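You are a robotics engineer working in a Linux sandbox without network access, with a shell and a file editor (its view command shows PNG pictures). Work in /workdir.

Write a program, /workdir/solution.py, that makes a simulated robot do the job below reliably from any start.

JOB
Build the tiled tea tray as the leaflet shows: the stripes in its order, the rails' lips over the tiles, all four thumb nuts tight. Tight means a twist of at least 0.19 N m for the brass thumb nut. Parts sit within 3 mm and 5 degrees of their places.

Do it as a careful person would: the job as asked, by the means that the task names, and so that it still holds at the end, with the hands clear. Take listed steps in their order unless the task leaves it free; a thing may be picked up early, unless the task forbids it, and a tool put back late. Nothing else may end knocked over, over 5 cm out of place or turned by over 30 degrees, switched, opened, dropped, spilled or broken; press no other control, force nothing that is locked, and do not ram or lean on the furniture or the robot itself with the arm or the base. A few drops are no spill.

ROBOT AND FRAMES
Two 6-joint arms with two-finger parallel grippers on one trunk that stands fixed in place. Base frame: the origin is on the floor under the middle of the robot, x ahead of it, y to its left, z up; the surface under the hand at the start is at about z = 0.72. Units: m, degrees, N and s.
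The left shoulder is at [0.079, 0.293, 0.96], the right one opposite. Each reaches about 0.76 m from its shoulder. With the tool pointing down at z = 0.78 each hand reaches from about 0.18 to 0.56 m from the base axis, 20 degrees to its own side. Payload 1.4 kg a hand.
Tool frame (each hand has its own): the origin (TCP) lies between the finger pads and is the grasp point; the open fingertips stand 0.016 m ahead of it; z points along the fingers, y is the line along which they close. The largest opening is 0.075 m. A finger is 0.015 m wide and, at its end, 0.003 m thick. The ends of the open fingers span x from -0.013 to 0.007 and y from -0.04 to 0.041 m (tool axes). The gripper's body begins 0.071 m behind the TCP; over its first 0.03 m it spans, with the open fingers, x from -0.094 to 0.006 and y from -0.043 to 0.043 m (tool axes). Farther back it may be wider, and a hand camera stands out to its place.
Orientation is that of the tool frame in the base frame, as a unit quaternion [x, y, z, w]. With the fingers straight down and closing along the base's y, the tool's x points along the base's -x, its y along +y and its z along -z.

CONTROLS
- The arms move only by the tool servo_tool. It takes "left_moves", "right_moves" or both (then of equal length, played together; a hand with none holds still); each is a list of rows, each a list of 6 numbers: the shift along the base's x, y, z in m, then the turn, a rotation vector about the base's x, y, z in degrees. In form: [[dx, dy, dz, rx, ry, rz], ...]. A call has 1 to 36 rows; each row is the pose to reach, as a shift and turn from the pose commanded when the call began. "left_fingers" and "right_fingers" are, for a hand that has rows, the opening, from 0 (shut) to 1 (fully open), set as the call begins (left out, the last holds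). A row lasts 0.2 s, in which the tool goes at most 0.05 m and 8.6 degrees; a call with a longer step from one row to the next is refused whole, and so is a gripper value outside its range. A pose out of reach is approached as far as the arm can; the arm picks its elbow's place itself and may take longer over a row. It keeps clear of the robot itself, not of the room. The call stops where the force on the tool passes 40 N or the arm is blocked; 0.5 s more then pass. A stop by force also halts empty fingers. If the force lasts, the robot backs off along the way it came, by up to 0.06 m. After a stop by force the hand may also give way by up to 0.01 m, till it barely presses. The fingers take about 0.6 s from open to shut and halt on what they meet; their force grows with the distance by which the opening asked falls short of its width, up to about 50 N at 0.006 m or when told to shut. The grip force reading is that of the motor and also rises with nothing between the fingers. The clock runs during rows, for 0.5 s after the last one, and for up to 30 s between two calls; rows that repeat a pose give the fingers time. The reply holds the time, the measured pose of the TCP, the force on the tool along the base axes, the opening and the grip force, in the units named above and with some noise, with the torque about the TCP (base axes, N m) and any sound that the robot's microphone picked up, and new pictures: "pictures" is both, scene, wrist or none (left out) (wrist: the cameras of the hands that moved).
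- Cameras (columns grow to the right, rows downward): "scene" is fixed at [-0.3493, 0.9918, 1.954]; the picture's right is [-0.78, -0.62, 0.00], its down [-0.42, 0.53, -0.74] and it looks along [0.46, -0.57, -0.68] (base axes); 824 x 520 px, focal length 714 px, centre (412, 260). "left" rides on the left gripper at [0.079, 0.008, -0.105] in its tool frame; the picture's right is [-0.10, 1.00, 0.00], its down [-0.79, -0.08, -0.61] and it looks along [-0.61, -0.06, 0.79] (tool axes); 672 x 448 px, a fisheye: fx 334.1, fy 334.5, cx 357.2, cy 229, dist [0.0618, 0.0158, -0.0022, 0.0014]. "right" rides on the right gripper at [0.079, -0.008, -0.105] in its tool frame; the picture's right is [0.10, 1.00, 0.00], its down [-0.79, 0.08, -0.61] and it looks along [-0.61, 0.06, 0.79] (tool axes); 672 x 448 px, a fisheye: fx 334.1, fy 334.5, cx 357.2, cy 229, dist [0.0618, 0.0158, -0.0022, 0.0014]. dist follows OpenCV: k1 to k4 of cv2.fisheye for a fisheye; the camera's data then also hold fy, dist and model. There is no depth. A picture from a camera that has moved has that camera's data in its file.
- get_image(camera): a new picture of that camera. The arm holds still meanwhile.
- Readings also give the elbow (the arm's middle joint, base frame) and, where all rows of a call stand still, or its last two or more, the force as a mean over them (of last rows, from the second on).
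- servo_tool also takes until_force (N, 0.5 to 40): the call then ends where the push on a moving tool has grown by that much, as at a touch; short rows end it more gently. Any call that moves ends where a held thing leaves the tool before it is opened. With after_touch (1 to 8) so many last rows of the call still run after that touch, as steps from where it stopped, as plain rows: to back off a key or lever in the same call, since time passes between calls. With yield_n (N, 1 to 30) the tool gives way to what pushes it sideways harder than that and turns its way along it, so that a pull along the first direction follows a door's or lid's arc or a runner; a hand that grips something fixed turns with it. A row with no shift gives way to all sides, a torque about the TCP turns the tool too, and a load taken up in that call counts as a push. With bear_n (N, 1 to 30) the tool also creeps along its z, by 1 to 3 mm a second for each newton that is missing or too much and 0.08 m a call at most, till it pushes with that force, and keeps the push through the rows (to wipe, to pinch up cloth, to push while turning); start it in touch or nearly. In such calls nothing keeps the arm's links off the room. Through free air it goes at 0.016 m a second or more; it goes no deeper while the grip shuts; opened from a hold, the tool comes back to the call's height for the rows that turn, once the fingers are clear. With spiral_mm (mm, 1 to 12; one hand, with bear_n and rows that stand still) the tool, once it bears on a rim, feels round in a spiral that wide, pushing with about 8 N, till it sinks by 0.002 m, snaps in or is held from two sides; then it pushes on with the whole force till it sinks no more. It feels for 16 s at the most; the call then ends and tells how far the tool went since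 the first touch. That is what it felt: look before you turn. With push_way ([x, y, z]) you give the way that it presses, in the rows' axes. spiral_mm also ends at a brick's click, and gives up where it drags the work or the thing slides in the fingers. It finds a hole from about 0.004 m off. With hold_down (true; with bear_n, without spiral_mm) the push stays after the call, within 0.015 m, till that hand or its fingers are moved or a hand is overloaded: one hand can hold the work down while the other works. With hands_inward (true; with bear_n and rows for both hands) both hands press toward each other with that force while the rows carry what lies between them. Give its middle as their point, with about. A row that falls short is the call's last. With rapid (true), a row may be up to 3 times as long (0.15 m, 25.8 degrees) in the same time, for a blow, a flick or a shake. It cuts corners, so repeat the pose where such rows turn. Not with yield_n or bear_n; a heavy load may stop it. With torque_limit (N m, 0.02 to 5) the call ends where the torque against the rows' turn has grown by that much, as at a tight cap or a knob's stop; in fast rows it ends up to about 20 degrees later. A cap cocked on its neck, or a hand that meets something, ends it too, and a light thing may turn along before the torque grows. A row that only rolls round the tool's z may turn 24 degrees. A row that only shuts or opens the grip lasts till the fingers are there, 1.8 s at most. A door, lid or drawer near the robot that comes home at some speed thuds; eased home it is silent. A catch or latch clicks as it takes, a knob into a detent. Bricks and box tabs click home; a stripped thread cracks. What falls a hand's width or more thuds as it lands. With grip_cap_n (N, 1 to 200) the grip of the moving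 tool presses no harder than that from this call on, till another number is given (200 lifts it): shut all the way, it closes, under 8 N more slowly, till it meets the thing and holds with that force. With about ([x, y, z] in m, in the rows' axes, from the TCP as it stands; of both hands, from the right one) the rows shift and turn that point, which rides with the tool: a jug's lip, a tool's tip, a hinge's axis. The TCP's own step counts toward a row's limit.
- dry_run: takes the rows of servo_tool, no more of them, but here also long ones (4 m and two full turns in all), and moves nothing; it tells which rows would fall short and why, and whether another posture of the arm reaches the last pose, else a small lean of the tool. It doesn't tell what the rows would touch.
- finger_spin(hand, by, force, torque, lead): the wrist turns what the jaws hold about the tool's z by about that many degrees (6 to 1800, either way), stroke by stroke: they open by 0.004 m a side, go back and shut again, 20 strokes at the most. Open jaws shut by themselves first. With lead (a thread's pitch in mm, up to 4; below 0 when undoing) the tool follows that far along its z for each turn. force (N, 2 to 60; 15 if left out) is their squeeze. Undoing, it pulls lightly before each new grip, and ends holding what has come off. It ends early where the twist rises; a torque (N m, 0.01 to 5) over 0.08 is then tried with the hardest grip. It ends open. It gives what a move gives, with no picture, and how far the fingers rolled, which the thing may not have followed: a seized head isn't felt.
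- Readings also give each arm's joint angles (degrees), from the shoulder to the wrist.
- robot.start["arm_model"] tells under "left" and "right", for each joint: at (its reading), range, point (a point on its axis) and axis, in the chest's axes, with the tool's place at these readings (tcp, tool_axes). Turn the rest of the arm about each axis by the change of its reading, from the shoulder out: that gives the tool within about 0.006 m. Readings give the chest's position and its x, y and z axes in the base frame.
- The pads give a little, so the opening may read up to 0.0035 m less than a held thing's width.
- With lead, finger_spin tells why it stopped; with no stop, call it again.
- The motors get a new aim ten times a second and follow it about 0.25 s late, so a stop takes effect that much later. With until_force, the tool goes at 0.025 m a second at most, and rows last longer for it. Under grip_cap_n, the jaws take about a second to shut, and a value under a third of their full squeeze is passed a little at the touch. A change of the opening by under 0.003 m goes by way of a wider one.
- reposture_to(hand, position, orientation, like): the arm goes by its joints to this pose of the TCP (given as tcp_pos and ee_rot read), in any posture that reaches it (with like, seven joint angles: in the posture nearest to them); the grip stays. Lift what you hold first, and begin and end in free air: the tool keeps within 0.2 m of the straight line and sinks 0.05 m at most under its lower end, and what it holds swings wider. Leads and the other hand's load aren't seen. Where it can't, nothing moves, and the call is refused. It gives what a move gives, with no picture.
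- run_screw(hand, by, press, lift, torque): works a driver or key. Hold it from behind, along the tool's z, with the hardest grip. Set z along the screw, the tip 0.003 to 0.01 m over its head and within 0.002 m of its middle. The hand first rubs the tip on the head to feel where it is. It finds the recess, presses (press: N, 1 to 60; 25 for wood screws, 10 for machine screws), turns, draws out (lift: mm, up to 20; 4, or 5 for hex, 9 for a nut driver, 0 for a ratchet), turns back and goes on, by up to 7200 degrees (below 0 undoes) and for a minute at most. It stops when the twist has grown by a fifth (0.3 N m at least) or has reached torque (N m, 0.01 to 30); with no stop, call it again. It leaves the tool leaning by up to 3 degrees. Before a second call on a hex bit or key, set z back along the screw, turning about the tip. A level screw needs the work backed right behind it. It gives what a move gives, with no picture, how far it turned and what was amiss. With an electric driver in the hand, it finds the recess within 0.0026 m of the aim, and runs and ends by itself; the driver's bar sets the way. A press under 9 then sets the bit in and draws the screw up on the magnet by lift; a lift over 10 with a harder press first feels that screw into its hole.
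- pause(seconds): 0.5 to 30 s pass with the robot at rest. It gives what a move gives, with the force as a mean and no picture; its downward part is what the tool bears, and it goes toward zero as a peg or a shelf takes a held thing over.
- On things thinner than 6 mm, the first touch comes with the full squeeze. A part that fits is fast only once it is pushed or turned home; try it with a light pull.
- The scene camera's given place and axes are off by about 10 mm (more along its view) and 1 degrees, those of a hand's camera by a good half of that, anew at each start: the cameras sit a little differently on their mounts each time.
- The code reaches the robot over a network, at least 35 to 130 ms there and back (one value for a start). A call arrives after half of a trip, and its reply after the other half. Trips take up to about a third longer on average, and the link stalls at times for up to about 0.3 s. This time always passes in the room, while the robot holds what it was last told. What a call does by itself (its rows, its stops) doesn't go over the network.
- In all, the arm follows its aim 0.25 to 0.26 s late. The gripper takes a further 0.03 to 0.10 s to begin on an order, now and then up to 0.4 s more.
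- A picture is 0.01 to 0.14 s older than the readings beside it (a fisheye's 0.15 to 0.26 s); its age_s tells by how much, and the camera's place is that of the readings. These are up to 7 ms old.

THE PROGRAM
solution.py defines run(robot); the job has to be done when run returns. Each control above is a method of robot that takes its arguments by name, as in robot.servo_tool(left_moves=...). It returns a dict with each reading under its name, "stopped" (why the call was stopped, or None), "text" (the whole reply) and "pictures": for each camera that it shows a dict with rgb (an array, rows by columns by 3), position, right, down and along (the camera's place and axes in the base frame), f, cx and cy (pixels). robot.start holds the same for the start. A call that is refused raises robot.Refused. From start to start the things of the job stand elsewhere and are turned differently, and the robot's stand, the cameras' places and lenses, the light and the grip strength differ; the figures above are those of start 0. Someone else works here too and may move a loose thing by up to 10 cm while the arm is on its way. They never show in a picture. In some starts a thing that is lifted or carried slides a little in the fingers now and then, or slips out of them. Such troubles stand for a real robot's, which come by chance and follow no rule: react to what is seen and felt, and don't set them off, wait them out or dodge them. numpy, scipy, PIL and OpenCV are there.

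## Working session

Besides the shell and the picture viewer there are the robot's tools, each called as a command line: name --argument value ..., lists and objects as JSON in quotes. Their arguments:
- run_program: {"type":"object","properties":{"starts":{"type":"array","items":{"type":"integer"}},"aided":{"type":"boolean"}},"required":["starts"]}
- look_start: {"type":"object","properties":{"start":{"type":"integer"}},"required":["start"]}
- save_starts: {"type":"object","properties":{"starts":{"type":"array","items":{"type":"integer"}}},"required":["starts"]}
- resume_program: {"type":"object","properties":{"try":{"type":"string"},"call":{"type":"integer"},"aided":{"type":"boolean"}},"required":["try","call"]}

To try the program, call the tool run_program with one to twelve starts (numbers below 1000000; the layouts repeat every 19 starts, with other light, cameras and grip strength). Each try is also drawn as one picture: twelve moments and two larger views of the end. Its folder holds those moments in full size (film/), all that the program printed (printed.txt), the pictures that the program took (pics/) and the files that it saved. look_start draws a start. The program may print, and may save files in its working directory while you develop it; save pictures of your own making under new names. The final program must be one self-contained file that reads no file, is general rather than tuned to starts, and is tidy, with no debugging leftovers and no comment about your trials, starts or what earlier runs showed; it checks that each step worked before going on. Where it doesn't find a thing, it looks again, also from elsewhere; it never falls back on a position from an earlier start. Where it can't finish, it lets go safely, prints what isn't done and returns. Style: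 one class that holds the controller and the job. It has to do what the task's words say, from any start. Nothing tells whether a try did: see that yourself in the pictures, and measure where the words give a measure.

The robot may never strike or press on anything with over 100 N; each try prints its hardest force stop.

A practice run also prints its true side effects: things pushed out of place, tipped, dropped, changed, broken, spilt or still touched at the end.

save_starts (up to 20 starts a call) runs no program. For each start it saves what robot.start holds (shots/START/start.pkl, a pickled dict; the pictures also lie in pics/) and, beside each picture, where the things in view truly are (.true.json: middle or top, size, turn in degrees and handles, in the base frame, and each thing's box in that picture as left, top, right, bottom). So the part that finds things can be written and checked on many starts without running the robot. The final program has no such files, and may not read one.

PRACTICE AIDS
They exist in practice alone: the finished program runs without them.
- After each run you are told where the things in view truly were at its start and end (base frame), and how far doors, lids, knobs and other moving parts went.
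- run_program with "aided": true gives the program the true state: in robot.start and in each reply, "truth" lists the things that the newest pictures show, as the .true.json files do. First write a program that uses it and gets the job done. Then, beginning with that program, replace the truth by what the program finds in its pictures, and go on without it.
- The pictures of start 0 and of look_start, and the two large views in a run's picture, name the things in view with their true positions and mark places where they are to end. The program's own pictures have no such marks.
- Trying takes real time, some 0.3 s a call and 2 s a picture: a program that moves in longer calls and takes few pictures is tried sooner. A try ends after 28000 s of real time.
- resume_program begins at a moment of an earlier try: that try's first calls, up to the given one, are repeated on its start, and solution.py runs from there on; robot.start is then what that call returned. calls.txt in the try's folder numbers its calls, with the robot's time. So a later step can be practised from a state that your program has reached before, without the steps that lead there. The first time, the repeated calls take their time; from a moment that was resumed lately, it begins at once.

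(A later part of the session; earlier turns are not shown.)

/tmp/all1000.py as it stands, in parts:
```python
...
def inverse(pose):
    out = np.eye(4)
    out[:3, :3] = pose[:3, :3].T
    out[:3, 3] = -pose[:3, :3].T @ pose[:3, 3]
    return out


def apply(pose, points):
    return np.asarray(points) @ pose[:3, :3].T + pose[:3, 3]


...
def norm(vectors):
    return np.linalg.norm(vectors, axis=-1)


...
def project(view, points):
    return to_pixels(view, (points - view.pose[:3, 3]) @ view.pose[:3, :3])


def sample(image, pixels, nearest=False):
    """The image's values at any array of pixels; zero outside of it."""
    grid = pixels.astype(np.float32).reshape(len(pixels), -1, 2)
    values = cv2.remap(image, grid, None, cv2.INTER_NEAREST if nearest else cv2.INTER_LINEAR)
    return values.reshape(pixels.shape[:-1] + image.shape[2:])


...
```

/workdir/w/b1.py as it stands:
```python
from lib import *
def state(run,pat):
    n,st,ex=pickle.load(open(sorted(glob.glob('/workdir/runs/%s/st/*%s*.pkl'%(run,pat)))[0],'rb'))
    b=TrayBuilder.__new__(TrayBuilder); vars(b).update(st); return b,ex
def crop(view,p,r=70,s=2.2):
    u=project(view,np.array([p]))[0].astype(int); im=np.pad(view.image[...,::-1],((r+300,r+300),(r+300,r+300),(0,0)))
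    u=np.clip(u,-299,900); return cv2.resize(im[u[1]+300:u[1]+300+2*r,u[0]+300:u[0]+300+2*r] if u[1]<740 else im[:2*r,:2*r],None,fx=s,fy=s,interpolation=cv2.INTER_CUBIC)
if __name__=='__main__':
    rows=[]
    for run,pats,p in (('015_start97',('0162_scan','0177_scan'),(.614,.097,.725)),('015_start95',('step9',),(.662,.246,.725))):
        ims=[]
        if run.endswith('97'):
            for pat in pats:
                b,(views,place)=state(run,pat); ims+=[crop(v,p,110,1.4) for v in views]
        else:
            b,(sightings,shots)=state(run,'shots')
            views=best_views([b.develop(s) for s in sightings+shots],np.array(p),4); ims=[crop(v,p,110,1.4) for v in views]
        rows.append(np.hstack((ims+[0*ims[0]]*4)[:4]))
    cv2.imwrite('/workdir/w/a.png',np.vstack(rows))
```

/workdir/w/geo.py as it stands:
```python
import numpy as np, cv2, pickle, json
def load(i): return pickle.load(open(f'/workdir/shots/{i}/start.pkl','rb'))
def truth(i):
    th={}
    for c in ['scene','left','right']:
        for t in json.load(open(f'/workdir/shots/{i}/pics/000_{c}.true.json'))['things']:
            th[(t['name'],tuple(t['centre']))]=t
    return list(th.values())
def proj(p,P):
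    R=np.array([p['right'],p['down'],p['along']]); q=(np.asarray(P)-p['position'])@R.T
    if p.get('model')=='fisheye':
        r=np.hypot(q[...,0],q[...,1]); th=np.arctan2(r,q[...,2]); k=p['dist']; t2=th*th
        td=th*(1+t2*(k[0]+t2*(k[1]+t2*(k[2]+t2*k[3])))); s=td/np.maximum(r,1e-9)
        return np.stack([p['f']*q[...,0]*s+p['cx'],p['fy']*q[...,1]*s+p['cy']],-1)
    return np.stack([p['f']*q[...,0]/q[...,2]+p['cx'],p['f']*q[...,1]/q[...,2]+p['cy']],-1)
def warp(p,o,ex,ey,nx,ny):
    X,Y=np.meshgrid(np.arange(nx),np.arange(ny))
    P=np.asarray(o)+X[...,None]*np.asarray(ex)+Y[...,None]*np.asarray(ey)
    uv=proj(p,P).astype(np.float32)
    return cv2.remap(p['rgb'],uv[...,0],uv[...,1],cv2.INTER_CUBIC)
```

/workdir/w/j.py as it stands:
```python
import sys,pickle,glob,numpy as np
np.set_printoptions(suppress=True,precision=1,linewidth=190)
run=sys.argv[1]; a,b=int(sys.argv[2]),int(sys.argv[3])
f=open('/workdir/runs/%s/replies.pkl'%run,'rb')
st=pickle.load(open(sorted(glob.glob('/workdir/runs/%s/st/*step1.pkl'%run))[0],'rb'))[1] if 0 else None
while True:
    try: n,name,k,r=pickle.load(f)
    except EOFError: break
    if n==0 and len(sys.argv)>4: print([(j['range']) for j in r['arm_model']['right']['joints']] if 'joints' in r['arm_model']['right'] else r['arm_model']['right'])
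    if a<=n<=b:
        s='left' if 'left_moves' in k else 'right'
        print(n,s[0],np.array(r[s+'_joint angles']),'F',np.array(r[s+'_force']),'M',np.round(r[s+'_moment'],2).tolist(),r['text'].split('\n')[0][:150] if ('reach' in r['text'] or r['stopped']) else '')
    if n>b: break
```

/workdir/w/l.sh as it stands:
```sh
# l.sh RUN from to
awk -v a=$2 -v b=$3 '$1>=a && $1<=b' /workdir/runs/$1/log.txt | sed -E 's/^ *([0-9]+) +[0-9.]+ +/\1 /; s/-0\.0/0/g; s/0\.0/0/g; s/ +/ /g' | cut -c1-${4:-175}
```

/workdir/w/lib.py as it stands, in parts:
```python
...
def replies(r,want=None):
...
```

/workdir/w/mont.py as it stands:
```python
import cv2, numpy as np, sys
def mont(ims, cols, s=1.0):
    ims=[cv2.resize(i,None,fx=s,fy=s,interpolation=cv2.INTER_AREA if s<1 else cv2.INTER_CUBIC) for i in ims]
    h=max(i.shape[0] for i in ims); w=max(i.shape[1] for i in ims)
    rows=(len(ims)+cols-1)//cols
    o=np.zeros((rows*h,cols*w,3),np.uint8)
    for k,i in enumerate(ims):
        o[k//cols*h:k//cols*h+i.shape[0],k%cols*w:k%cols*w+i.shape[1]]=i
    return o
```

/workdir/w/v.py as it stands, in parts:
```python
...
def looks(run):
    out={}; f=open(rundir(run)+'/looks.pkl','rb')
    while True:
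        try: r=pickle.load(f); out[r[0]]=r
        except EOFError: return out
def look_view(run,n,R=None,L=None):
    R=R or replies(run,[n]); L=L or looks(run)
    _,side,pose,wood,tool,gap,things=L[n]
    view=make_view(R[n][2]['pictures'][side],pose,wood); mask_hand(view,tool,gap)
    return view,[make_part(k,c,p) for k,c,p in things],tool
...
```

View /workdir/w/a.png

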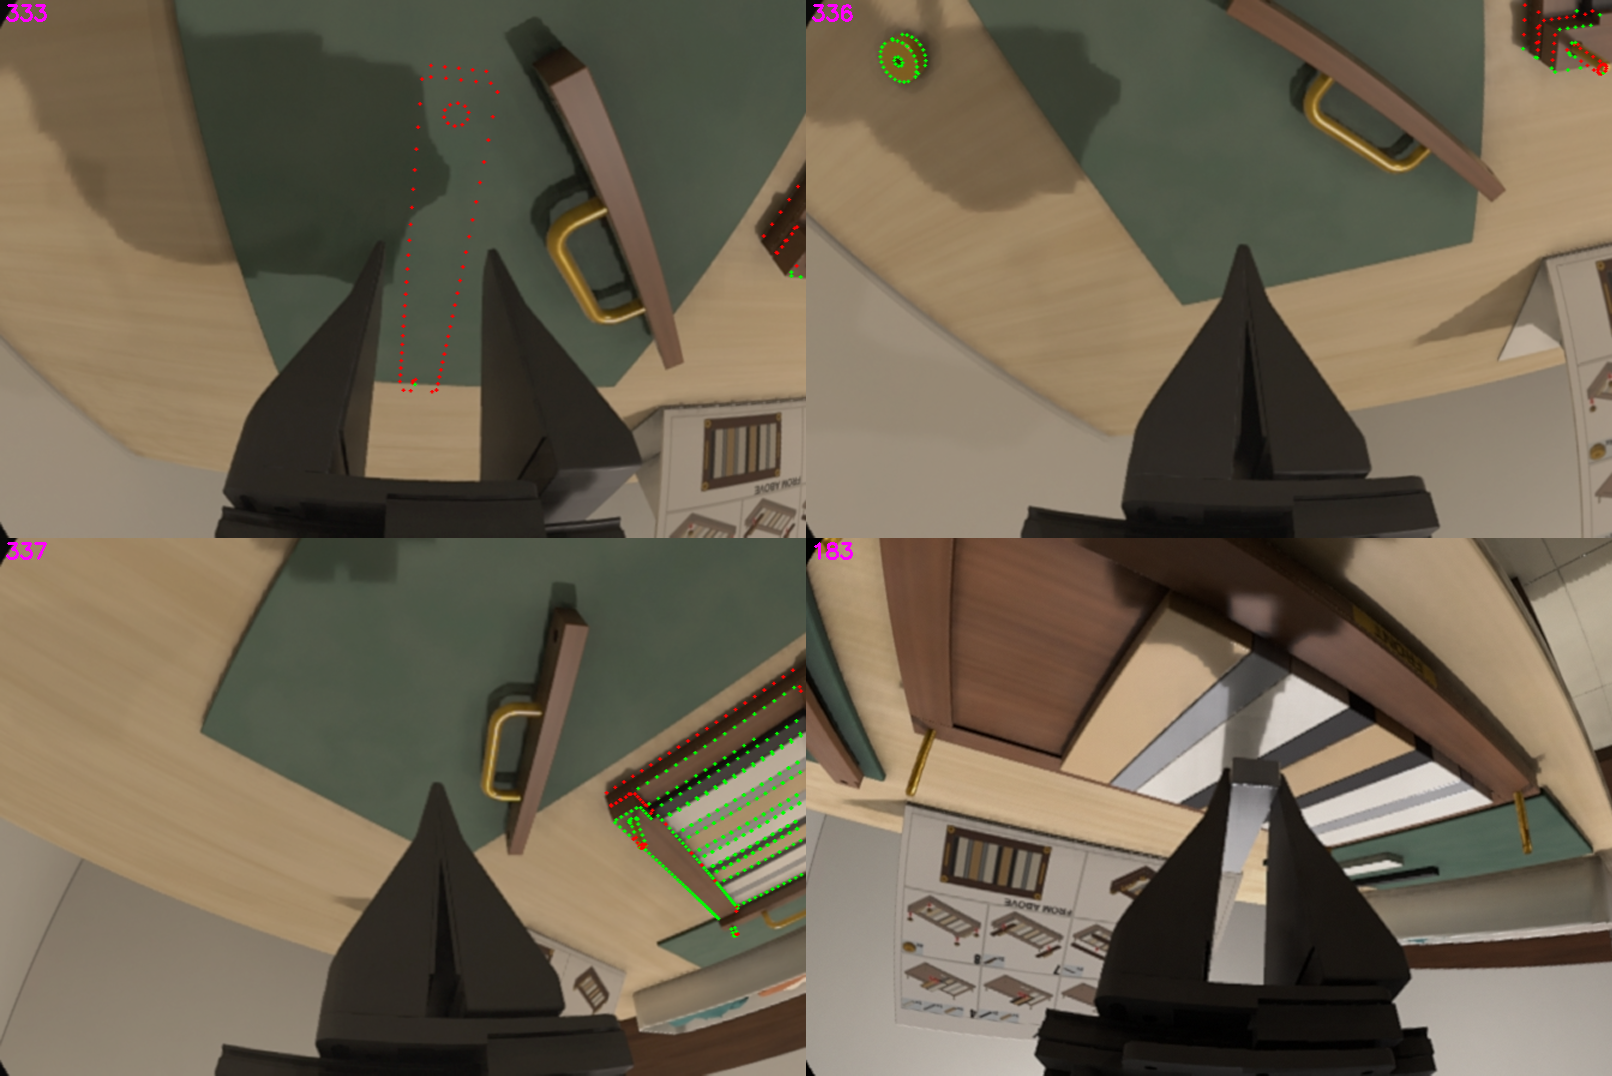

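```bash
cd /workdir && python w/j.py 015_start104 181 188; grep -E "STEP|PLAN (rail|bar)|PUSH|RAKE" runs/015_start103/log.txt | awk '$1>230 && $1<335' | cut -c1-170; cat > w/n2.py <<'E'
from lib import *
from v import looks, look_view
from b1 import crop
run=sys.argv[1]; p=np.array([float(v)/1000 for v in sys.argv[2].split(',')]); a,z=int(sys.argv[3]),int(sys.argv[4]); r=int(sys.argv[5]) if len(sys.argv)>5 else 110
L=looks(run); good=[]
for n,(_,side,pose,wood,tool,gap,things) in L.items():
    if a<=n<=z:
        l=apply(inverse(pose),p)
        if l[2]>0.55*norm(l) and norm(l)<.42: good.append(n)
R=replies(run,good); ims=[]
for n in good:
    view,_,_=look_view(run,n,R,L)
    if sample(view.clear,project(view,p[None]),True)[0]>0 or len(sys.argv)>6:
        im=np.ascontiguousarray(crop(view,p,r,260/2/r)); cv2.putText(im,str(n),(5,20),0,.7,(255,0,255),2); ims.append(im)
if len(ims)>18: ims=[ims[int(i)] for i in np.linspace(0,len(ims)-1,18)]
cv2.imwrite('/workdir/w/a.png',mont(ims,6))
E
cd w; python n2.py 015_start103 590,-220,740 200 333
```

```text
181 r [ 24.8  75.7   0.   40.6  32.4  70.3 -32.4] F [-4.8 -1.8  0.6] M [0.0, -0.06, 0.0] 
182 r [ 24.8  74.4   0.   40.   34.8  70.3 -32.4] F [-3.  -2.  -1.3] M [-0.07, -0.01, -0.01] 
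183 r [ 33.8  25.7   0.  127.1  -8.3  89.9   1.6] F [0.6 0.9 0.9] M [-0.01, 0.04, 0.01] 
184 r [ 33.8  25.7   0.  127.3  -8.3  89.9   1.6] F [1.9 1.3 1.2] M [-0.02, 0.06, 0.01] 
185 r [ 33.8  19.7   0.  124.6   0.8  89.8   1.5] F [-0.1 -0.2 -2.9] M [-0.02, 0.02, -0.01] 
186 r [37.6 35.   0.  69.2 64.3 94.9 38.4] F [-4.  -1.7 -1.6] M [-0.01, 0.02, -0.01] 
187 r [ 31.3  31.5   0.   75.3  61.6  82.9 -36.8] F [2.9 1.8 0.2] M [-0.01, 0.03, 0.0] 
188 r [ 42.9  39.2   0.  103.3   1.9  94.6   9.5] F [0.9 0.3 1.6] M [-0.04, 0.05, -0.02] 
 235  507.7 STEP 13 the check of the tiles
 239  524.6 STEP 14 the front rail
 241  545.4 PLAN rail [538.5 -182.2 728.0 1.0] right cost 0.14 off -115.00 rot [0.0 0.0 0.0] spot [473.6 98.4 740.0 16.0]
 253  571.7 PLAN rail [472.7 98.5 740.0 16.1] left cost 0.50 off -105.00 rot [0.0 0.0 0.0] spot None
 273  620.3 STEP 15 the back rail
 274  634.9 PLAN rail [537.8 -124.4 728.0 1.0] right cost 0.21 off -115.00 rot [0.0 0.0 0.0] spot [473.6 98.4 740.0 76.0]
 284  661.1 PLAN rail [472.7 98.2 740.0 75.6] left cost 0.95 off 105.00 rot [0.0 -0.0 180.0] spot None
 301  710.0 STEP 16 the left bar
 303  722.5 PLAN bar [609.8 -304.3 728.0 1.0] right cost 0.50 off -42.23 rot [0.0 -8.0 0.0] spot [439.1 72.8 740.0 -89.0]
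 315  751.0 PLAN bar [437.3 70.6 740.0 91.2] left cost 0.24 off -20.00 rot [0.0 0.0 0.0] spot None
 331  792.2 STEP 17 the right bar
```

View /workdir/w/a.png

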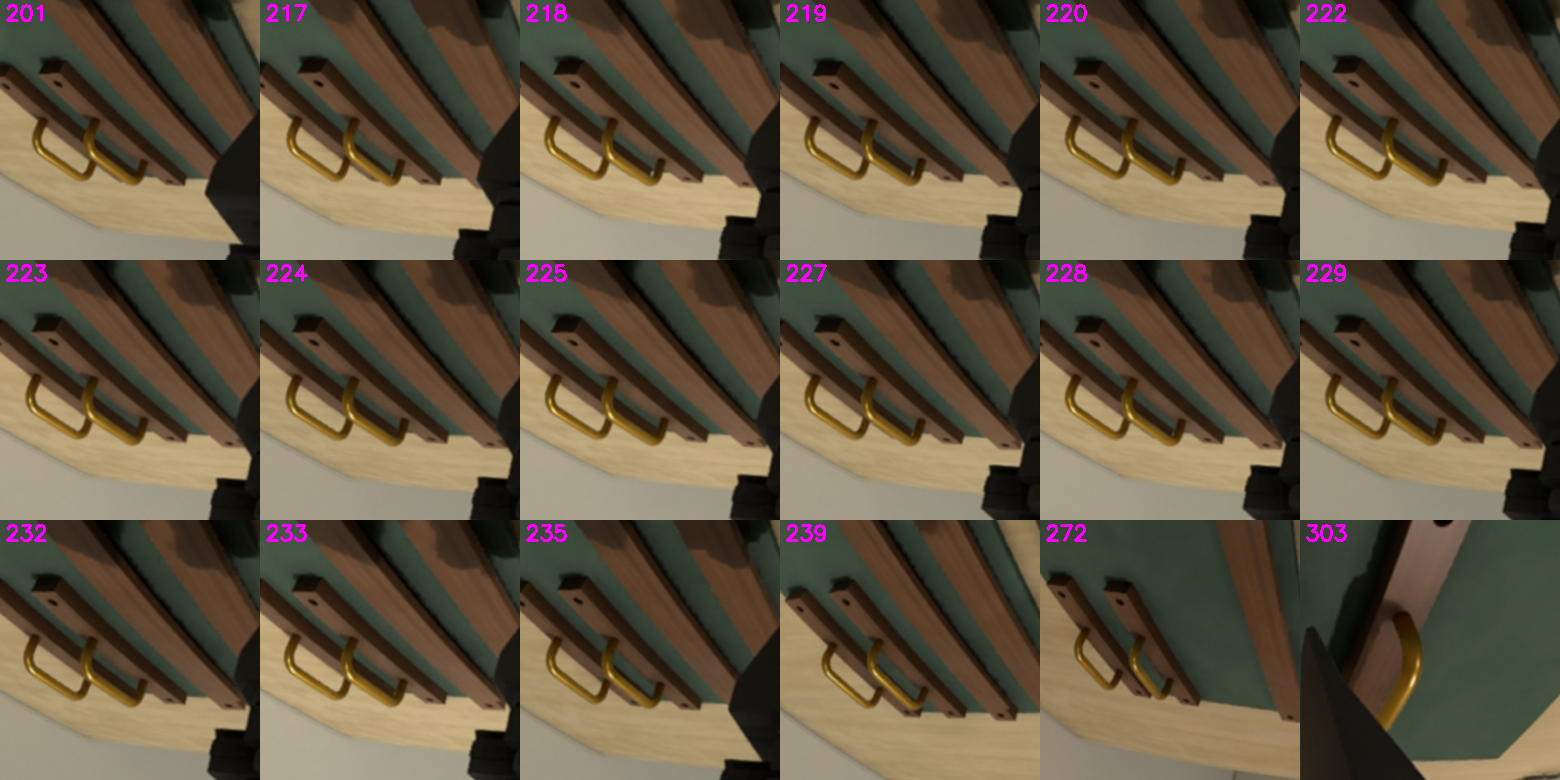

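```bash
cd /workdir && bash w/l.sh 015_start103 302 313 190; cd w; python - <<'E'
import cv2,numpy as np
a=[cv2.imread('/workdir/runs/015_start103/film/%s.png'%n) for n in ('06_572s','07_788s','08_978s','11_1601s')]
print(a[0].shape)
cv2.imwrite('/workdir/w/a.png',np.vstack([np.hstack(a[:2]),np.hstack(a[2:])]))
E
```

```text
302 . l [263.8 479.9 948.9 41.7] lag [-1.0 1.7 -0.1 0.1 -0.2 0.1] F [-0.8 -1.5 0.4] Mz 02 G 39 gap 0.3 
303 . r [560.5 -313.9 775.1 3.3] lag [2.7 0 1.2 -0.1 -0.3 0.1] F [-0.2 0.3 0.3] Mz 02 G 0 gap 34.3 PIC 
303 look [-1.1 0.3 -0.1 0.3 0.3 0.1] fix [-1.1 0.3 -0.1 0.3 0.3 0.1] share 0.78 focus 0.83 [609.8 -304.3 728.0 1.0] tilt 00
303 PLAN bar [609.8 -304.3 728.0 1.0] right cost 0.50 off -42.23 rot [0 -8.0 0] spot [439.1 72.8 740 -89.0]
304 . r [561.1 -314.9 749.7 3.2] lag [1.7 0.1 1.7 0.1 -0.2 -0.1] F [-0.3 0 0.8] Mz 01 G 0 gap 34.3 
305 . r [558.1 -316.0 745.6 3.3] lag [0 -1.0 -0.9 0.3 0 0] F [4.0 -0.3 -1.2] Mz 00 G 0 gap 34.3 
306 . r [558.9 -315.3 746.6 3.3] lag [-0.2 -1.1 -1.8 0 0 0.1] F [2.7 -0.8 -0.1] Mz 01 G 0 gap 34.3 
307 . r [559.0 -315.5 749.0 3.2] lag [-0.4 -1.6 -0.5 -0.2 0 0] F [-1.3 -0.6 -0.9] Mz 02 G 0 gap 34.3 
308 . r [559.0 -315.2 748.9 3.2] lag [-0.4 -1.3 -0.6 -0.2 0 0] F [-0.4 0.1 -0.3] Mz 02 G 51 gap 22.2 
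308 gripped bar gap 22.20 of 23.00
309 . r [557.1 -316.3 761.1 3.2] lag [-2.0 -1.2 -2.8 0.1 0.4 0] F [1.6 0.7 -2.9] Mz 01 G 51 gap 22.2 
310 . r [436.8 20.1 781.8 92.9] lag [-1.9 -1.4 1.0 -0.1 -0.4 -0.2] F [-0.6 -0.3 0.3] Mz 01 G 51 gap 22.2 PIC 
310 look [-1.0 0 -0.1 0.2 0 0.1] fix [-1.0 0 -0.1 0.2 0 0.1] share 0.75 held 0.70 [-42.9 0.1 23.0] [0 -7.7 -0.2]
311 . r [437.4 19.9 763.6 92.9] lag [-1.9 -1.3 0.4 0.3 0 0.2] F [-3.0 -3.0 -0.3] Mz 00 G 51 gap 22.2 
312 . r [437.4 19.9 763.7 92.9] lag [-1.9 -1.3 0.5 0.3 0 0.2] F [-0.4 -0.7 -0.3] Mz 02 G 0 gap 34.1 
313 . r [436.7 18.9 788.1 92.8] lag [-1.0 -0.9 -1.6 -0.1 0.1 -0.2] F [-0.6 1.0 -1.1] Mz 03 G 0 gap 34.1 PIC 
313 look [0.3 -0.1 -0.1 -0.2 0 0] fix [-0.7 -0.2 -0.2 0 0 0.1] share 0.70 focus 0.71 [437.2 70.9 740 91.3] tilt 00
(400, 640, 3)
```

View /workdir/w/a.png

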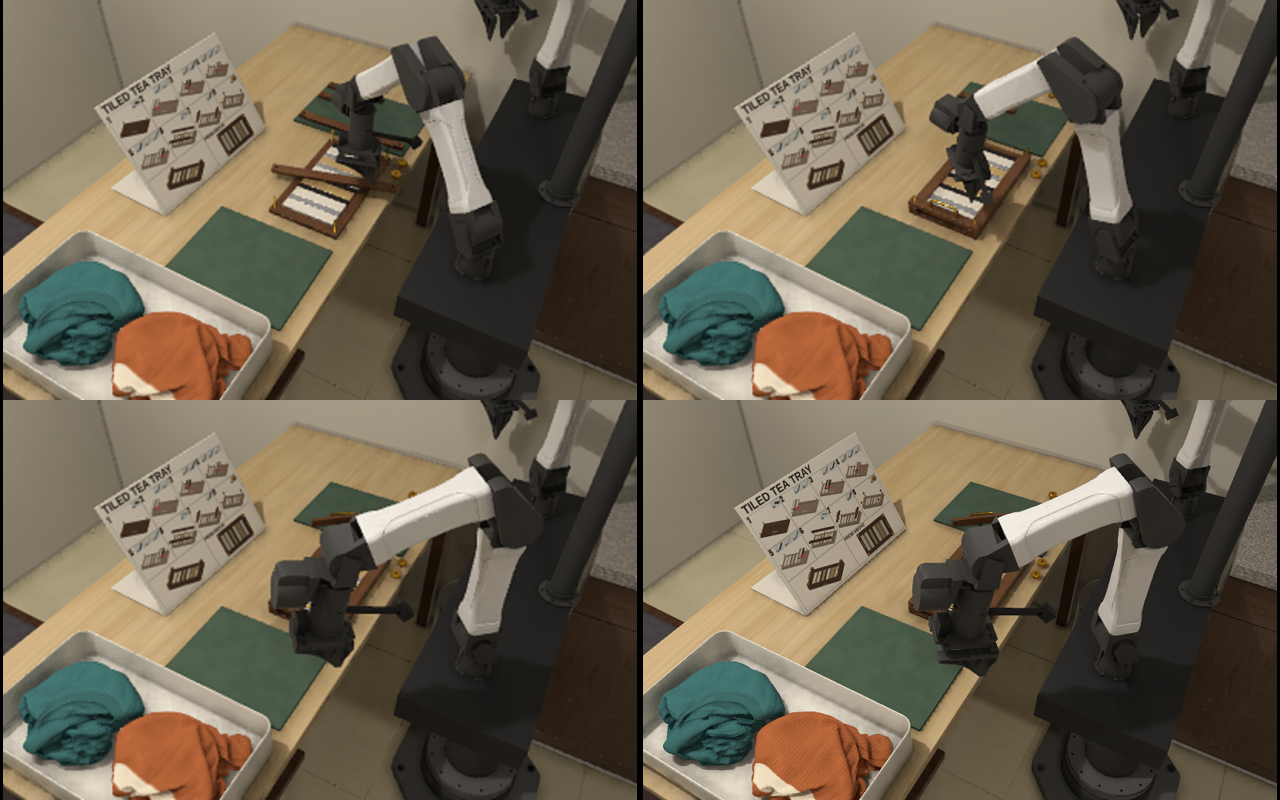

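```bash
cd /workdir/w && sed -i 's/if l\[2\]>0.55\*norm(l) and norm(l)<.42/if l[2]>0.3*norm(l) and norm(l)<.7/' n2.py && python n2.py 015_start103 590,-220,740 304 333 70 all; python - <<'E'
import cv2,numpy as np
a=[cv2.resize(cv2.imread('/workdir/runs/015_start103/film/%s.png'%n)[60:170,280:460],None,fx=4.3,fy=4.3,interpolation=cv2.INTER_CUBIC) for n in ('07_788s','08_978s')]
b=cv2.imread('/workdir/w/a.png'); a=np.hstack(a); a=np.pad(a,((0,0),(0,max(0,b.shape[1]-a.shape[1])),(0,0)))[:,:b.shape[1]]
cv2.imwrite('/workdir/w/a.png',np.vstack([b,a]))
E
```

```text
(no output)
```

View /workdir/w/a.png

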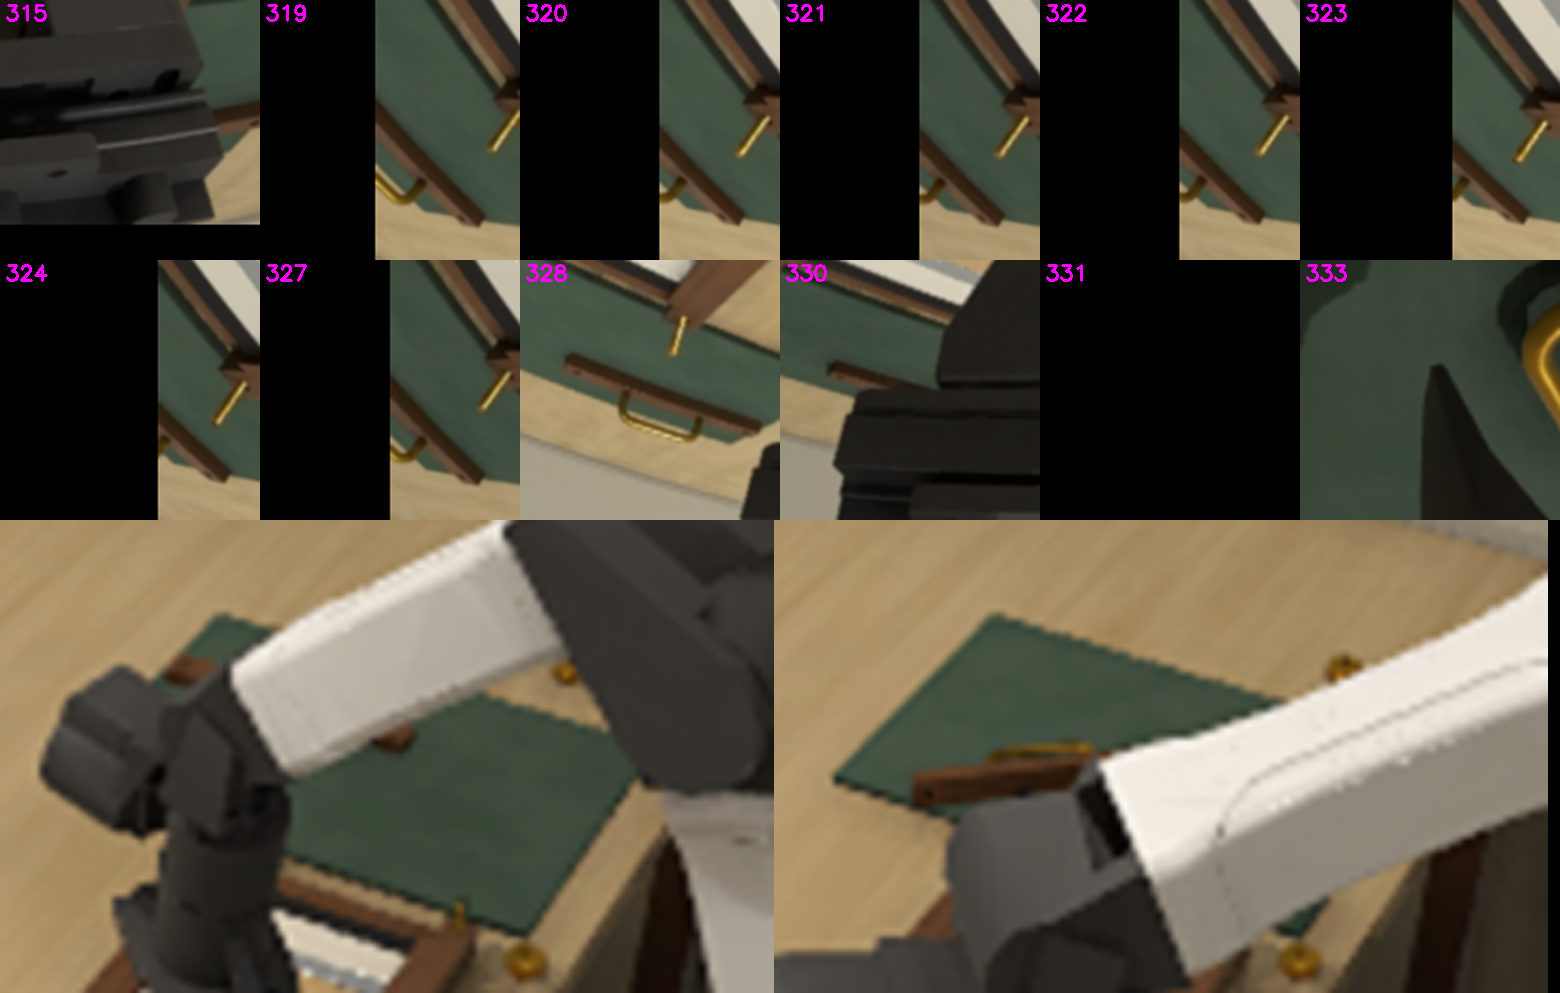

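```bash
cd /workdir && bash w/l.sh 015_start104 262 432 150 | grep -v "^[0-9]* \. \|^[0-9]* look\|^[0-9]* firm\|line_up" | head -70
```

```text
262 TILE 11 merit 0.75 [1.0 -0.4 0 0 0 -0.1]
262 STEP 13 the check of the tiles
268 INSPECT tile-grey 0.83 [0.7 -0.8 0 0.5 0.3 0.3]
268 INSPECT tile-white 0.90 [0.8 -0.2 -0.1 -0.8 -0.1 0.3]
268 INSPECT tile-beige 0.89 [0.6 -0.3 0.1 -0.9 0.1 0.2]
268 INSPECT tile-white 0.89 [0.5 0.1 0.1 -1.4 0 0.3]
268 INSPECT tile-white 0.80 [0.2 0.7 0.2 0.2 0.2 0.5]
268 INSPECT tile-white 0.84 [0.6 0.1 0.1 -0.7 0.1 0.4]
268 INSPECT tile-black 0.74 [0.6 0 0.1 0.8 0.3 0.5]
268 INSPECT tile-grey 0.81 [0.4 1.0 0.5 0 0 0.3]
268 INSPECT tile-black 0.68 [-0.1 1.2 0.9 -2.7 0 0.2]
268 INSPECT tile-black 0.78 [0.7 -0.1 0.1 1.1 0.2 0.4]
268 INSPECT tile-grey 0.78 [0.6 0.3 0.2 0.1 0.3 0.5]
268 INSPECT tile-beige 0.75 [0.2 0.1 -0.4 -0.3 -0.2 0.3]
268 STEP 14 the front rail
269 TROUBLE the rail is not where it was
273 scan [519.3 -287.3 720] missing [('rail', None)]
275 scan [373.9 -379.0 720] missing [('rail', None)]
277 scan [650.1 -144.5 720] missing [('rail', None)]
279 scan [653.3 -344.5 720] missing [('rail', None)]
281 scan [495.6 -487.1 720] missing [('rail', None)]
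283 scan [513.0 -326.8 720] missing [('rail', None)]
285 scan [379.8 -128.9 720] missing []
287 PLAN rail [485.6 -292.2 728.0 -0.6] right cost 0.21 off -105.00 rot [0 0 0] spot [448.5 -47.8 740 -14.1]
289 gripped rail gap 27.60 of 28.00
296 PLAN rail [448.6 -46.4 740 -13.8] left cost 0.23 off -105.00 rot [0 0 0] spot None
300 gripped rail gap 27.70 of 28.00
308 PECK rail aim [0 0 0] at [-1.3 -1.0 -10.1 0 0.3 0.1] ends [-9.3 -10.9] [ True True]
309 PECK rail aim [0 0 0] at [-0.6 -0.2 -21.1 -0.1 -0.8 0.4] ends [-23.2 -19.1] [ True True]
312 THREAD end 0.67 [-0.6 0.9 0 0 0 -0.1]
317 INSPECT rail 0.68 [-0.7 0.5 0.5 0.1 0.1 -0.1]
317 STEP 15 the back rail
318 PLAN rail [521.4 -344.3 728.0 -0.6] right cost 0.37 off -105.00 rot [0 0 0] spot None
320 gripped rail gap 27.70 of 28.00
330 PECK rail aim [0 0 0] at [-1.4 7.2 -11.7 1.5 1.0 2.2] ends [-9.0 -14.3] [ True True]
331 PECK rail aim [0 0 0] at [-1.5 7.2 -22.6 1.4 0.2 2.3] ends [-22.0 -23.1] [ True True]
334 THREAD end 0.45 [-0.7 7.9 3.2 1.9 0.5 3.0]
339 INSPECT rail 0.75 [-0.9 7.7 6.2 6.2 -0.2 2.9]
339 TROUBLE the rail is not seated
343 PLAN rail [522.7 -47.6 740.5 93.5] right cost 1.28 off -117.23 rot [0 -8.0 0] spot None
347 gripped rail gap 27.70 of 28.00
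349 wide register 0.24 0.50
357 PECK rail aim [0 0 0] at [-6.3 -2.4 -7.9 -0.3 3.2 -0.5] ends [0.8 -16.5] [False True]
365 PECK rail aim [0 0 0] at [-0.3 1.7 -8.2 -0.1 4.5 0.3] ends [3.8 -20.2] [False True]
373 PECK rail aim [0 0.4 0.3] at [1.7 1.0 -2.1 -0.4 1.9 0.5] ends [2.9 -7.2] [False True]
381 PECK rail aim [0.3 0.6 0.3] at [1.6 0 -10.2 -0.5 5.1 0.5] ends [3.4 -23.7] [False True]
389 PECK rail aim [0.3 1.0 0.2] at [4.2 -1.0 -14.2 -0.4 6.8 0.1] ends [3.9 -32.3] [False True]
397 PECK rail aim [0.3 1.0 0.2] at [3.7 -1.7 11.1 0.1 -4.0 0.2] ends [0.3 21.9] [False False]
405 PECK rail aim [0.3 1.0 0.2] at [7.5 3.0 15.3 -0.8 -3.2 0.8] ends [6.8 23.9] [False False]
413 PECK rail aim [0.3 1.0 0.2] at [6.1 0.7 17.5 -1.4 -4.1 0.4] ends [6.5 28.5] [False False]
421 PECK rail aim [0.3 1.0 0.2] at [4.6 -1.9 18.2 -0.1 -4.7 0.3] ends [5.8 30.6] [False False]
429 PECK rail aim [0.3 1.0 0.2] at [7.1 -0.4 18.8 0.3 -4.7 0.5] ends [6.3 31.2] [False False]
429 TROUBLE the rail does not go over its studs
```

```bash
cd /workdir && bash w/l.sh 015_start104 320 333 200; python w/j.py 015_start104 322 331; python w/v.py 015_start104 322 323 329 330 -s 1.2 -c 2
```

```text
320 . r [425.2 -342.0 752.8 0.4] lag [0.1 -0.6 -0.2 0 0 0.1] F [1.9 -0.4 -0.2] Mz 02 G 58 gap 27.7 
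320 gripped rail gap 27.70 of 28.00
321 . r [424.2 -342.2 765.9 0.3] lag [-0.9 -0.2 -1.8 0.1 0.2 -0.1] F [2.3 -0.2 -2.3] Mz 01 G 58 gap 27.7 
322 . r [512.7 -142.2 809.0 91.9] lag [0.2 0.3 0.9 -0.1 0.2 0] F [0.4 -0.6 0.1] Mz 02 G 58 gap 27.7 PIC 
322 look [-1.8 0.8 0.1 0.2 0.1 0] fix [-1.8 0.8 0.1 0.2 0.1 0] share 0.60 held 0.71 [-106.5 2.9 24.8] [0 -0.9 0.3]
323 . r [537.0 -143.7 800 93.7] lag [-2.6 0.7 -1.0 -0.4 1.1 1.5] F [6.4 3.0 -1.0] Mz 0.16 G 58 gap 27.7 PIC 
323 firm [-1.2 1.1 0 0.2 0.1 0.3] fix [-3.0 1.9 0 0.3 0.1 0.3] share 0.64 held 0.61 [-105.8 3.0 24.2] [0 -1.1 0.3]
323 line_up [0.8 7.6 -0.9 1.3 0.4 1.8]
324 . r [536.0 -144.3 798.6 93.1] lag [-6.6 0.8 -2.5 -0.3 1.8 2.3] F [-6.7 -2.2 0.2] Mz 0.48 G 58 gap 27.7 PIC 
324 firm [-0.7 -0.3 -0.6 0 0 0] fix [-3.7 1.6 -0.6 0.3 0.1 0.3] share 0.63 held 0.62 [-105.9 3.0 24.4] [0 -1.0 0.1]
324 line_up [0.3 8.4 -2.4 0.9 0 1.4]
325 . r [537.7 -144.7 800.5 93.1] lag [-9.3 0.5 -2.6 -0.4 2.5 3.4] F [3.2 1.5 -0.7] Mz 0.61 G 58 gap 27.7 PIC 
325 firm [0.1 0.6 0.4 0 0.1 0] fix [-3.6 2.3 -0.2 0.3 0.1 0.3] share 0.65 held 0.70 [-106.7 3.0 24.5] [0 -0.9 -0.2]
325 line_up [1.3 7.3 -0.1 0.9 -0.1 1.7]
326 . r [539.5 -145.3 800.9 92.9] lag [-10.5 0.9 -2.4 -0.3 3.2 4.5] F [-12.3 -2.7 -0.4] Mz 0.75 G 58 gap 27.8 PIC 
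326 firm [-0.1 0.5 0.1 0 -0.1 0.1] fix [-3.8 2.8 -0.1 0.3 0 0.5] share 0.62 held 0.63 [-106.8 3.0 24.8] [0 0.5 -0.4]
326 line_up [1.9 5.8 2.6 0.8 -1.5 1.7]
327 . r [538.4 -145.3 800.9 92.3] lag [-13.4 1.9 -2.5 0.3 4.1 5.3] F [-8.9 -2.3 0] Mz 1.04 G 58 gap 27.8 PIC 
327 firm [-0.4 0 0.3 0.1 0.1 0] fix [-4.1 2.8 0.2 0.4 0.1 0.4] share 0.64 held 0.67 [-106.5 3.1 24.3] [0 -0.3 -0.8]
327 line_up [1.1 7.0 1.1 1.0 -0.1 1.7]
328 . r [538.6 -145.7 799.9 91.8] lag [-16.1 2.2 -2.8 0.2 4.9 6.1] F [-8.9 -1.0 0.6] Mz 1.14 G 58 gap 27.9 PIC 
328 firm [-0.2 0.1 0 0 0 0] fix [-4.3 2.9 0.1 0.5 0.2 0.5] share 0.63 held 0.68 [-106.4 3.1 24.3] [0 0.3 -1.2]
328 line_up [0.9 6.9 1.0 1.0 -0.6 1.6]
329 . r [539.6 -145.7 798.7 91.4] lag [-17.9 2.7 -4.0 0.3 5.5 7.0] F [-9.2 -1.5 0.6] Mz 1.30 G 58 gap 28.0 PIC 
329 firm [-0.4 0 0.1 0 0 0] fix [-4.7 2.9 0.2 0.5 0.1 0.5] share 0.65 held 0.62 [-106.2 3.1 24.4] [0 1.6 -1.7]
330 . r [538.6 -145.4 786.4 92.0] lag [-3.5 1.0 -0.5 0.5 1.4 2.3] F [-7.5 -3.5 -1.1] Mz 0.43 G 58 gap 28.0 PIC 
330 firm [1.3 -1.0 -0.1 -0.1 -0.1 -0.2] fix [-3.4 2.0 0 0.4 0.1 0.2] share 0.62 held 0.59 [-105.4 2.9 24.7] [0 0.1 -1.9]
330 PECK rail aim [0 0 0] at [-1.4 7.2 -11.7 1.5 1.0 2.2] ends [-9.0 -14.3] [ True True]
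331 . r [538.6 -145.4 774.3 92.2] lag [-2.1 -0.7 0.2 -0.4 1.2 2.5] F [-0.2 0.9 1.7] Mz 0.51 G 59 gap 27.9 PIC 
331 firm [-0.1 -0.5 0 0 0 0] fix [-3.6 1.5 0.1 0.4 0.1 0.2] share 0.64 held 0.51 [-105.3 3.0 24.8] [0 0.1 -1.7]
331 PECK rail aim [0 0 0] at [-1.5 7.2 -22.6 1.4 0.2 2.3] ends [-22.0 -23.1] [ True True]
332 . r [537.9 -145.8 764.8 92.4] lag [-2.7 -1.6 3.1 -0.4 1.2 2.4] F [2.4 2.3 4.7] Mz 0.46 G 58 gap 27.9 
333 . r [541.3 -144.7 763.0 90.4] lag [0.7 -0.5 1.3 0 0.2 0.4] F [-1.6 0.6 1.1] Mz 07 G 0 gap 38.7 
322 r [ 23.8  54.7   0.   63.3  58.6  89.  -68. ] F [ 0.4 -0.6  0.1] M [-0.07, -0.01, -0.02] 
323 r [ 22.2  62.3   0.   50.7  64.1  88.  -71.4] F [ 6.4  3.  -1. ] M [-0.06, 0.05, 0.16] 
324 r [ 22.1  61.6   0.   52.4  62.8  87.9 -70.9] F [-6.7 -2.2  0.2] M [-0.04, -0.03, 0.48] 
325 r [ 22.1  61.9   0.   51.5  63.4  87.9 -70.9] F [ 3.2  1.5 -0.7] M [0.0, 0.05, 0.61] 
326 r [ 22.   62.2   0.   50.6  63.7  88.  -70.8] F [-12.3  -2.7  -0.4] M [-0.16, -0.01, 0.75] 
327 r [ 22.2  62.6   0.   49.9  64.4  88.6 -70. ] F [-8.9 -2.3  0. ] M [0.15, 0.08, 1.04] 
328 r [ 22.1  63.    0.   49.4  64.6  88.7 -69.6] F [-8.9 -1.   0.6] M [0.16, 0.11, 1.14] 
329 r [ 22.2  63.3   0.   49.2  64.4  89.2 -69.1] F [-9.2 -1.5  0.6] M [0.15, 0.12, 1.3] 
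330 r [ 22.5  65.4   0.   48.2  64.5  89.7 -69.4] F [-7.5 -3.5 -1.1] M [0.06, -0.02, 0.43] 
331 r [ 22.3  65.5   0.   50.5  61.6  89.1 -69.8] F [-0.2  0.9  1.7] M [0.0, 0.05, 0.51] 
```

View /workdir/w/a.png

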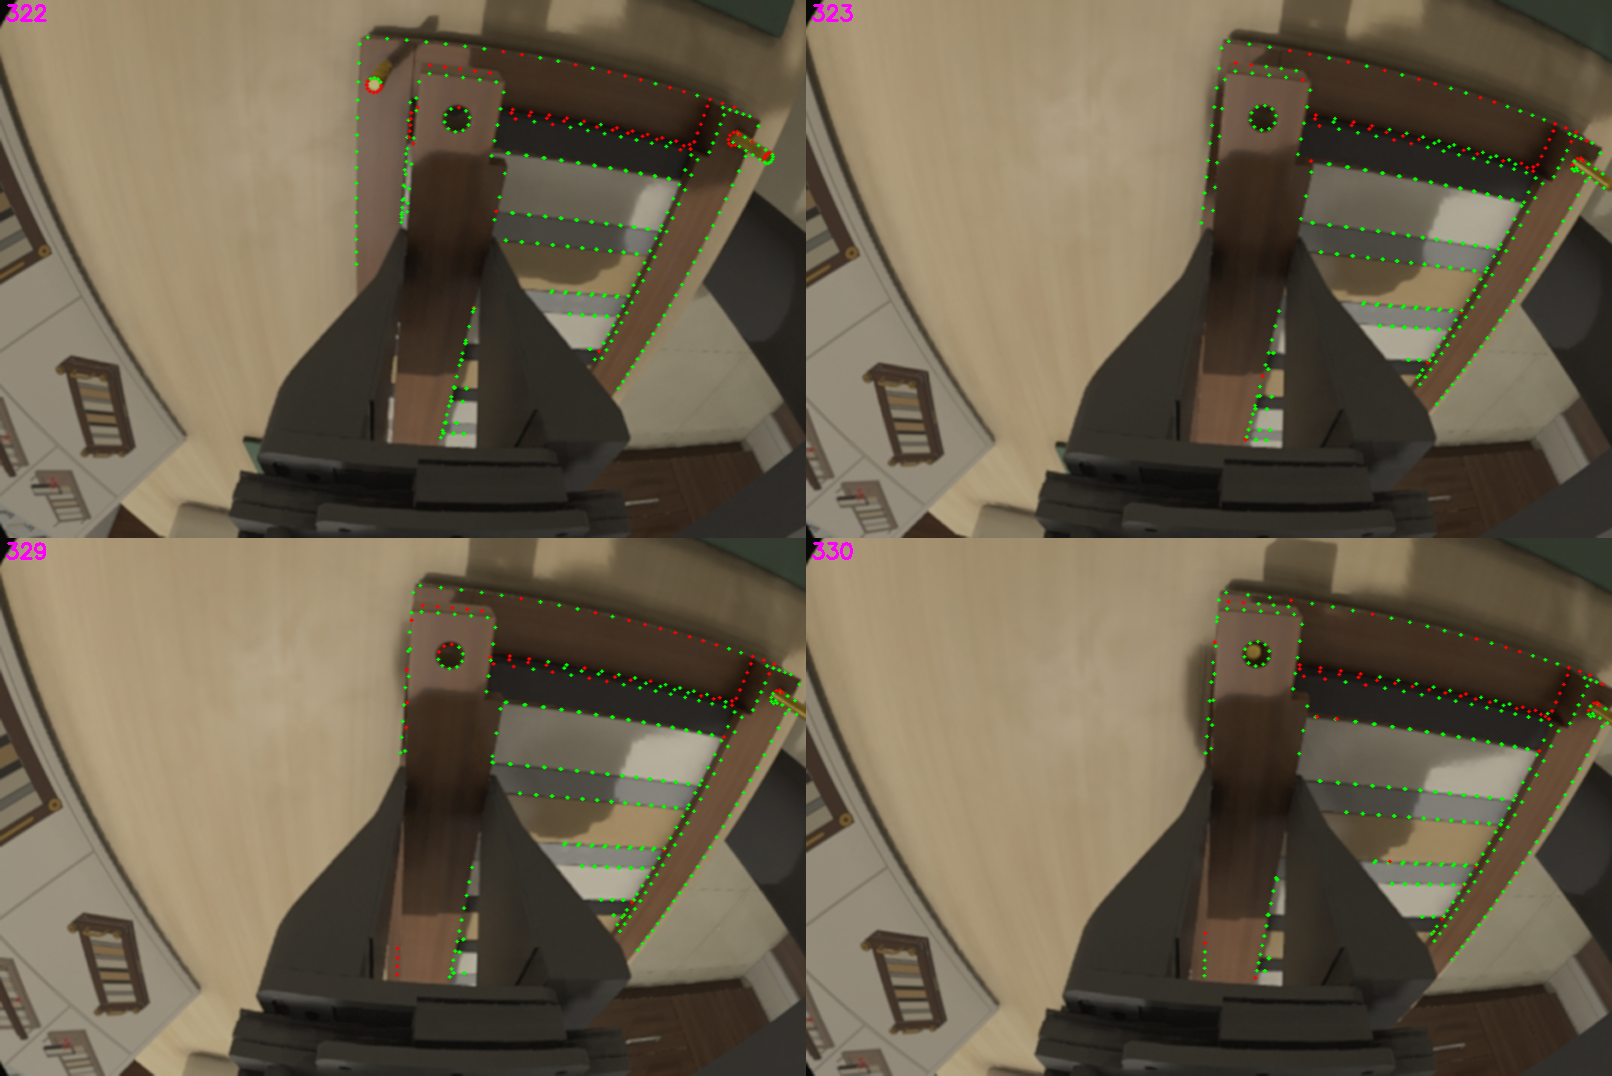

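```bash
cd /workdir && bash w/l.sh 015_start104 343 358 200 | grep -v line_up | cut -c1-150; python w/v.py 015_start104 343 349 350 357 -s 1.1 -c 2
```

```text
343 . r [539.3 -156.4 788.8 94.4] lag [-0.6 -0.3 -0.4 0 0.1 0] F [3.6 1.1 0.4] Mz 03 G 0 gap 39.0 PIC 
343 look [-3.1 0.5 -0.2 0.2 0.1 0.1] fix [-3.1 0.5 -0.2 0.2 0.1 0.1] share 0.66 focus 0.36 [522.7 -47.6 740.5 93.5] tilt 7.84
343 PLAN rail [522.7 -47.6 740.5 93.5] right cost 1.28 off -117.23 rot [0 -8.0 0] spot None
344 . r [542.2 -158.3 764.8 93.7] lag [0 -1.1 1.1 -0.1 0 -0.1] F [-5.5 -2.5 0.4] Mz 02 G 0 gap 39.0 
345 . r [542.8 -157.0 762.8 93.8] lag [0.4 -0.7 0.1 -0.1 0 -0.1] F [-8.3 -2.6 1.7] Mz 04 G 0 gap 39.0 
346 . r [543.6 -157.0 764.1 93.8] lag [1.5 -0.7 0.7 0 0 -0.1] F [-6.1 -2.4 0.5] Mz 02 G 0 gap 39.0 
347 . r [542.7 -156.8 762.3 93.9] lag [0.6 -0.5 -1.1 -0.1 -0.2 0] F [7.8 2.0 0.1] Mz 05 G 58 gap 27.7 
347 gripped rail gap 27.70 of 28.00
348 . r [543.4 -157.1 776.4 93.9] lag [0.8 -0.3 -0.8 0 -0.1 0] F [7.1 2.2 -1.1] Mz 01 G 58 gap 27.7 
349 . r [516.7 -156.7 807.1 92.5] lag [0.1 -1.2 -1.6 -0.1 0.4 0.3] F [7.2 2.1 -2.7] Mz 01 G 58 gap 27.7 PIC 
349 wide register 0.24 0.50
349 look [12.2 3.6 6.2 1.2 -1.5 -0.5] fix [9.1 4.0 6.1 1.4 -1.3 -0.4] share 0.24 held 0.49 [-118.4 2.6 23.5] [0 -8.0 -0.2]
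350 . r [528.7 -161.6 794.7 92.4] lag [-0.5 -1.1 0.7 -0.2 0.1 0] F [-4.9 -0.9 0] Mz 03 G 58 gap 27.7 PIC 
350 firm [-2.4 1.9 0.7 0.3 0 0] fix [7.0 6.0 6.9 1.7 -1.3 -0.5] share 0.11 held 0.48 [-118.2 2.7 23.2] [0 -8.0 -0.1]
351 . r [530.5 -162.7 794.6 92.2] lag [-1.2 -1.8 2.0 -0.5 0.3 -0.2] F [6.2 2.8 4.9] Mz 01 G 58 gap 27.7 PIC 
351 firm [2.0 -6.1 -1.9 -0.3 -0.4 0.4] fix [9.0 0 5.1 1.4 -1.7 -0.1] share 0.15 held 0.48 [-118.2 2.7 23.1] [0 -7.9 0]
352 . r [529.5 -159.3 794.0 92.6] lag [-1.7 -3.7 1.3 -1.0 0.6 0.3] F [-5.6 -2.1 1.9] Mz 08 G 58 gap 27.7 PIC 
352 firm [-1.8 6.8 1.8 0.1 0.4 -0.2] fix [7.2 6.7 6.9 1.5 -1.3 -0.3] share 0.13 held 0.47 [-118.3 2.6 23.3] [0 -8.4 -0.1]
353 . r [530.4 -162.4 793.8 92.3] lag [-2.4 -4.0 1.9 -1.3 0.8 0.3] F [3.3 2.4 4.0] Mz 08 G 58 gap 27.7 PIC 
353 firm [0.4 -0.7 0.6 0.3 0.1 0] fix [7.6 6.1 7.5 1.7 -1.2 -0.3] share 0.12 held 0.50 [-118.7 2.7 23.2] [0 -8.9 0.1]
354 . r [530.2 -162.3 792.9 92.4] lag [-3.3 -3.7 2.1 -1.4 0.7 0.2] F [-1.6 1.7 5.8] Mz 01 G 58 gap 27.7 PIC 
354 firm [-0.5 1.0 -0.2 -0.2 -0.1 -0.1] fix [7.1 7.1 7.2 1.6 -1.3 -0.4] share 0.12 held 0.48 [-119.0 2.8 22.8] [0 -9.7 0.2]
355 . r [530.8 -162.9 792.7 92.4] lag [-3.9 -3.0 2.2 -1.0 0.8 -0.2] F [2.7 1.8 5.0] Mz 08 G 58 gap 27.7 PIC 
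355 firm [3.5 -2.8 -1.3 -0.2 -0.1 0] fix [10.6 4.3 6.0 1.4 -1.4 -0.4] share 09 held 0.45 [-119.5 2.9 22.6] [0 -10.3 0.4]
356 . r [530.6 -162.7 792.7 92.7] lag [-2.0 -3.6 1.4 -1.0 0.8 -0.4] F [-9.7 -1.7 2.1] Mz 07 G 58 gap 27.7 PIC 
356 firm [-4.1 -1.1 0.3 0.3 0.2 0.3] fix [6.5 3.2 6.2 1.6 -1.2 -0.2] share 0.13 held 0.42 [-119.2 3.0 21.8] [0 -11.8 0.3]
357 . r [530.3 -163.2 789.6 92.7] lag [-1.1 -2.2 9.6 -0.9 -0.1 -0.2] F [0.2 3.1 14.0] Mz 01 G 58 gap 27.7 PIC 
357 firm [3.1 -2.6 -2.1 -0.6 -0.3 -0.2] fix [9.7 0.6 4.2 1.0 -1.5 -0.4] share 0.34 held 0.39 [-119.6 3.0 21.6] [0 -13.5 0.5]
357 PECK rail aim [0 0 0] at [-6.3 -2.4 -7.9 -0.3 3.2 -0.5] ends [0.8 -16.5] [False True]
358 . r [529.4 -160.9 794.3 93.0] lag [0.4 -2.5 -0.7 -1.1 -0.1 -0.2] F [3.6 1.5 -1.1] Mz 06 G 58 gap 27.7 PIC 
358 firm [-2.7 5.7 2.4 0.2 0.3 -0.1] fix [6.9 6.2 6.5 1.2 -1.3 -0.5] share 0.15 held 0.39 [-119.8 2.9 21.6] [-0.1 -15.3 0.3]
```

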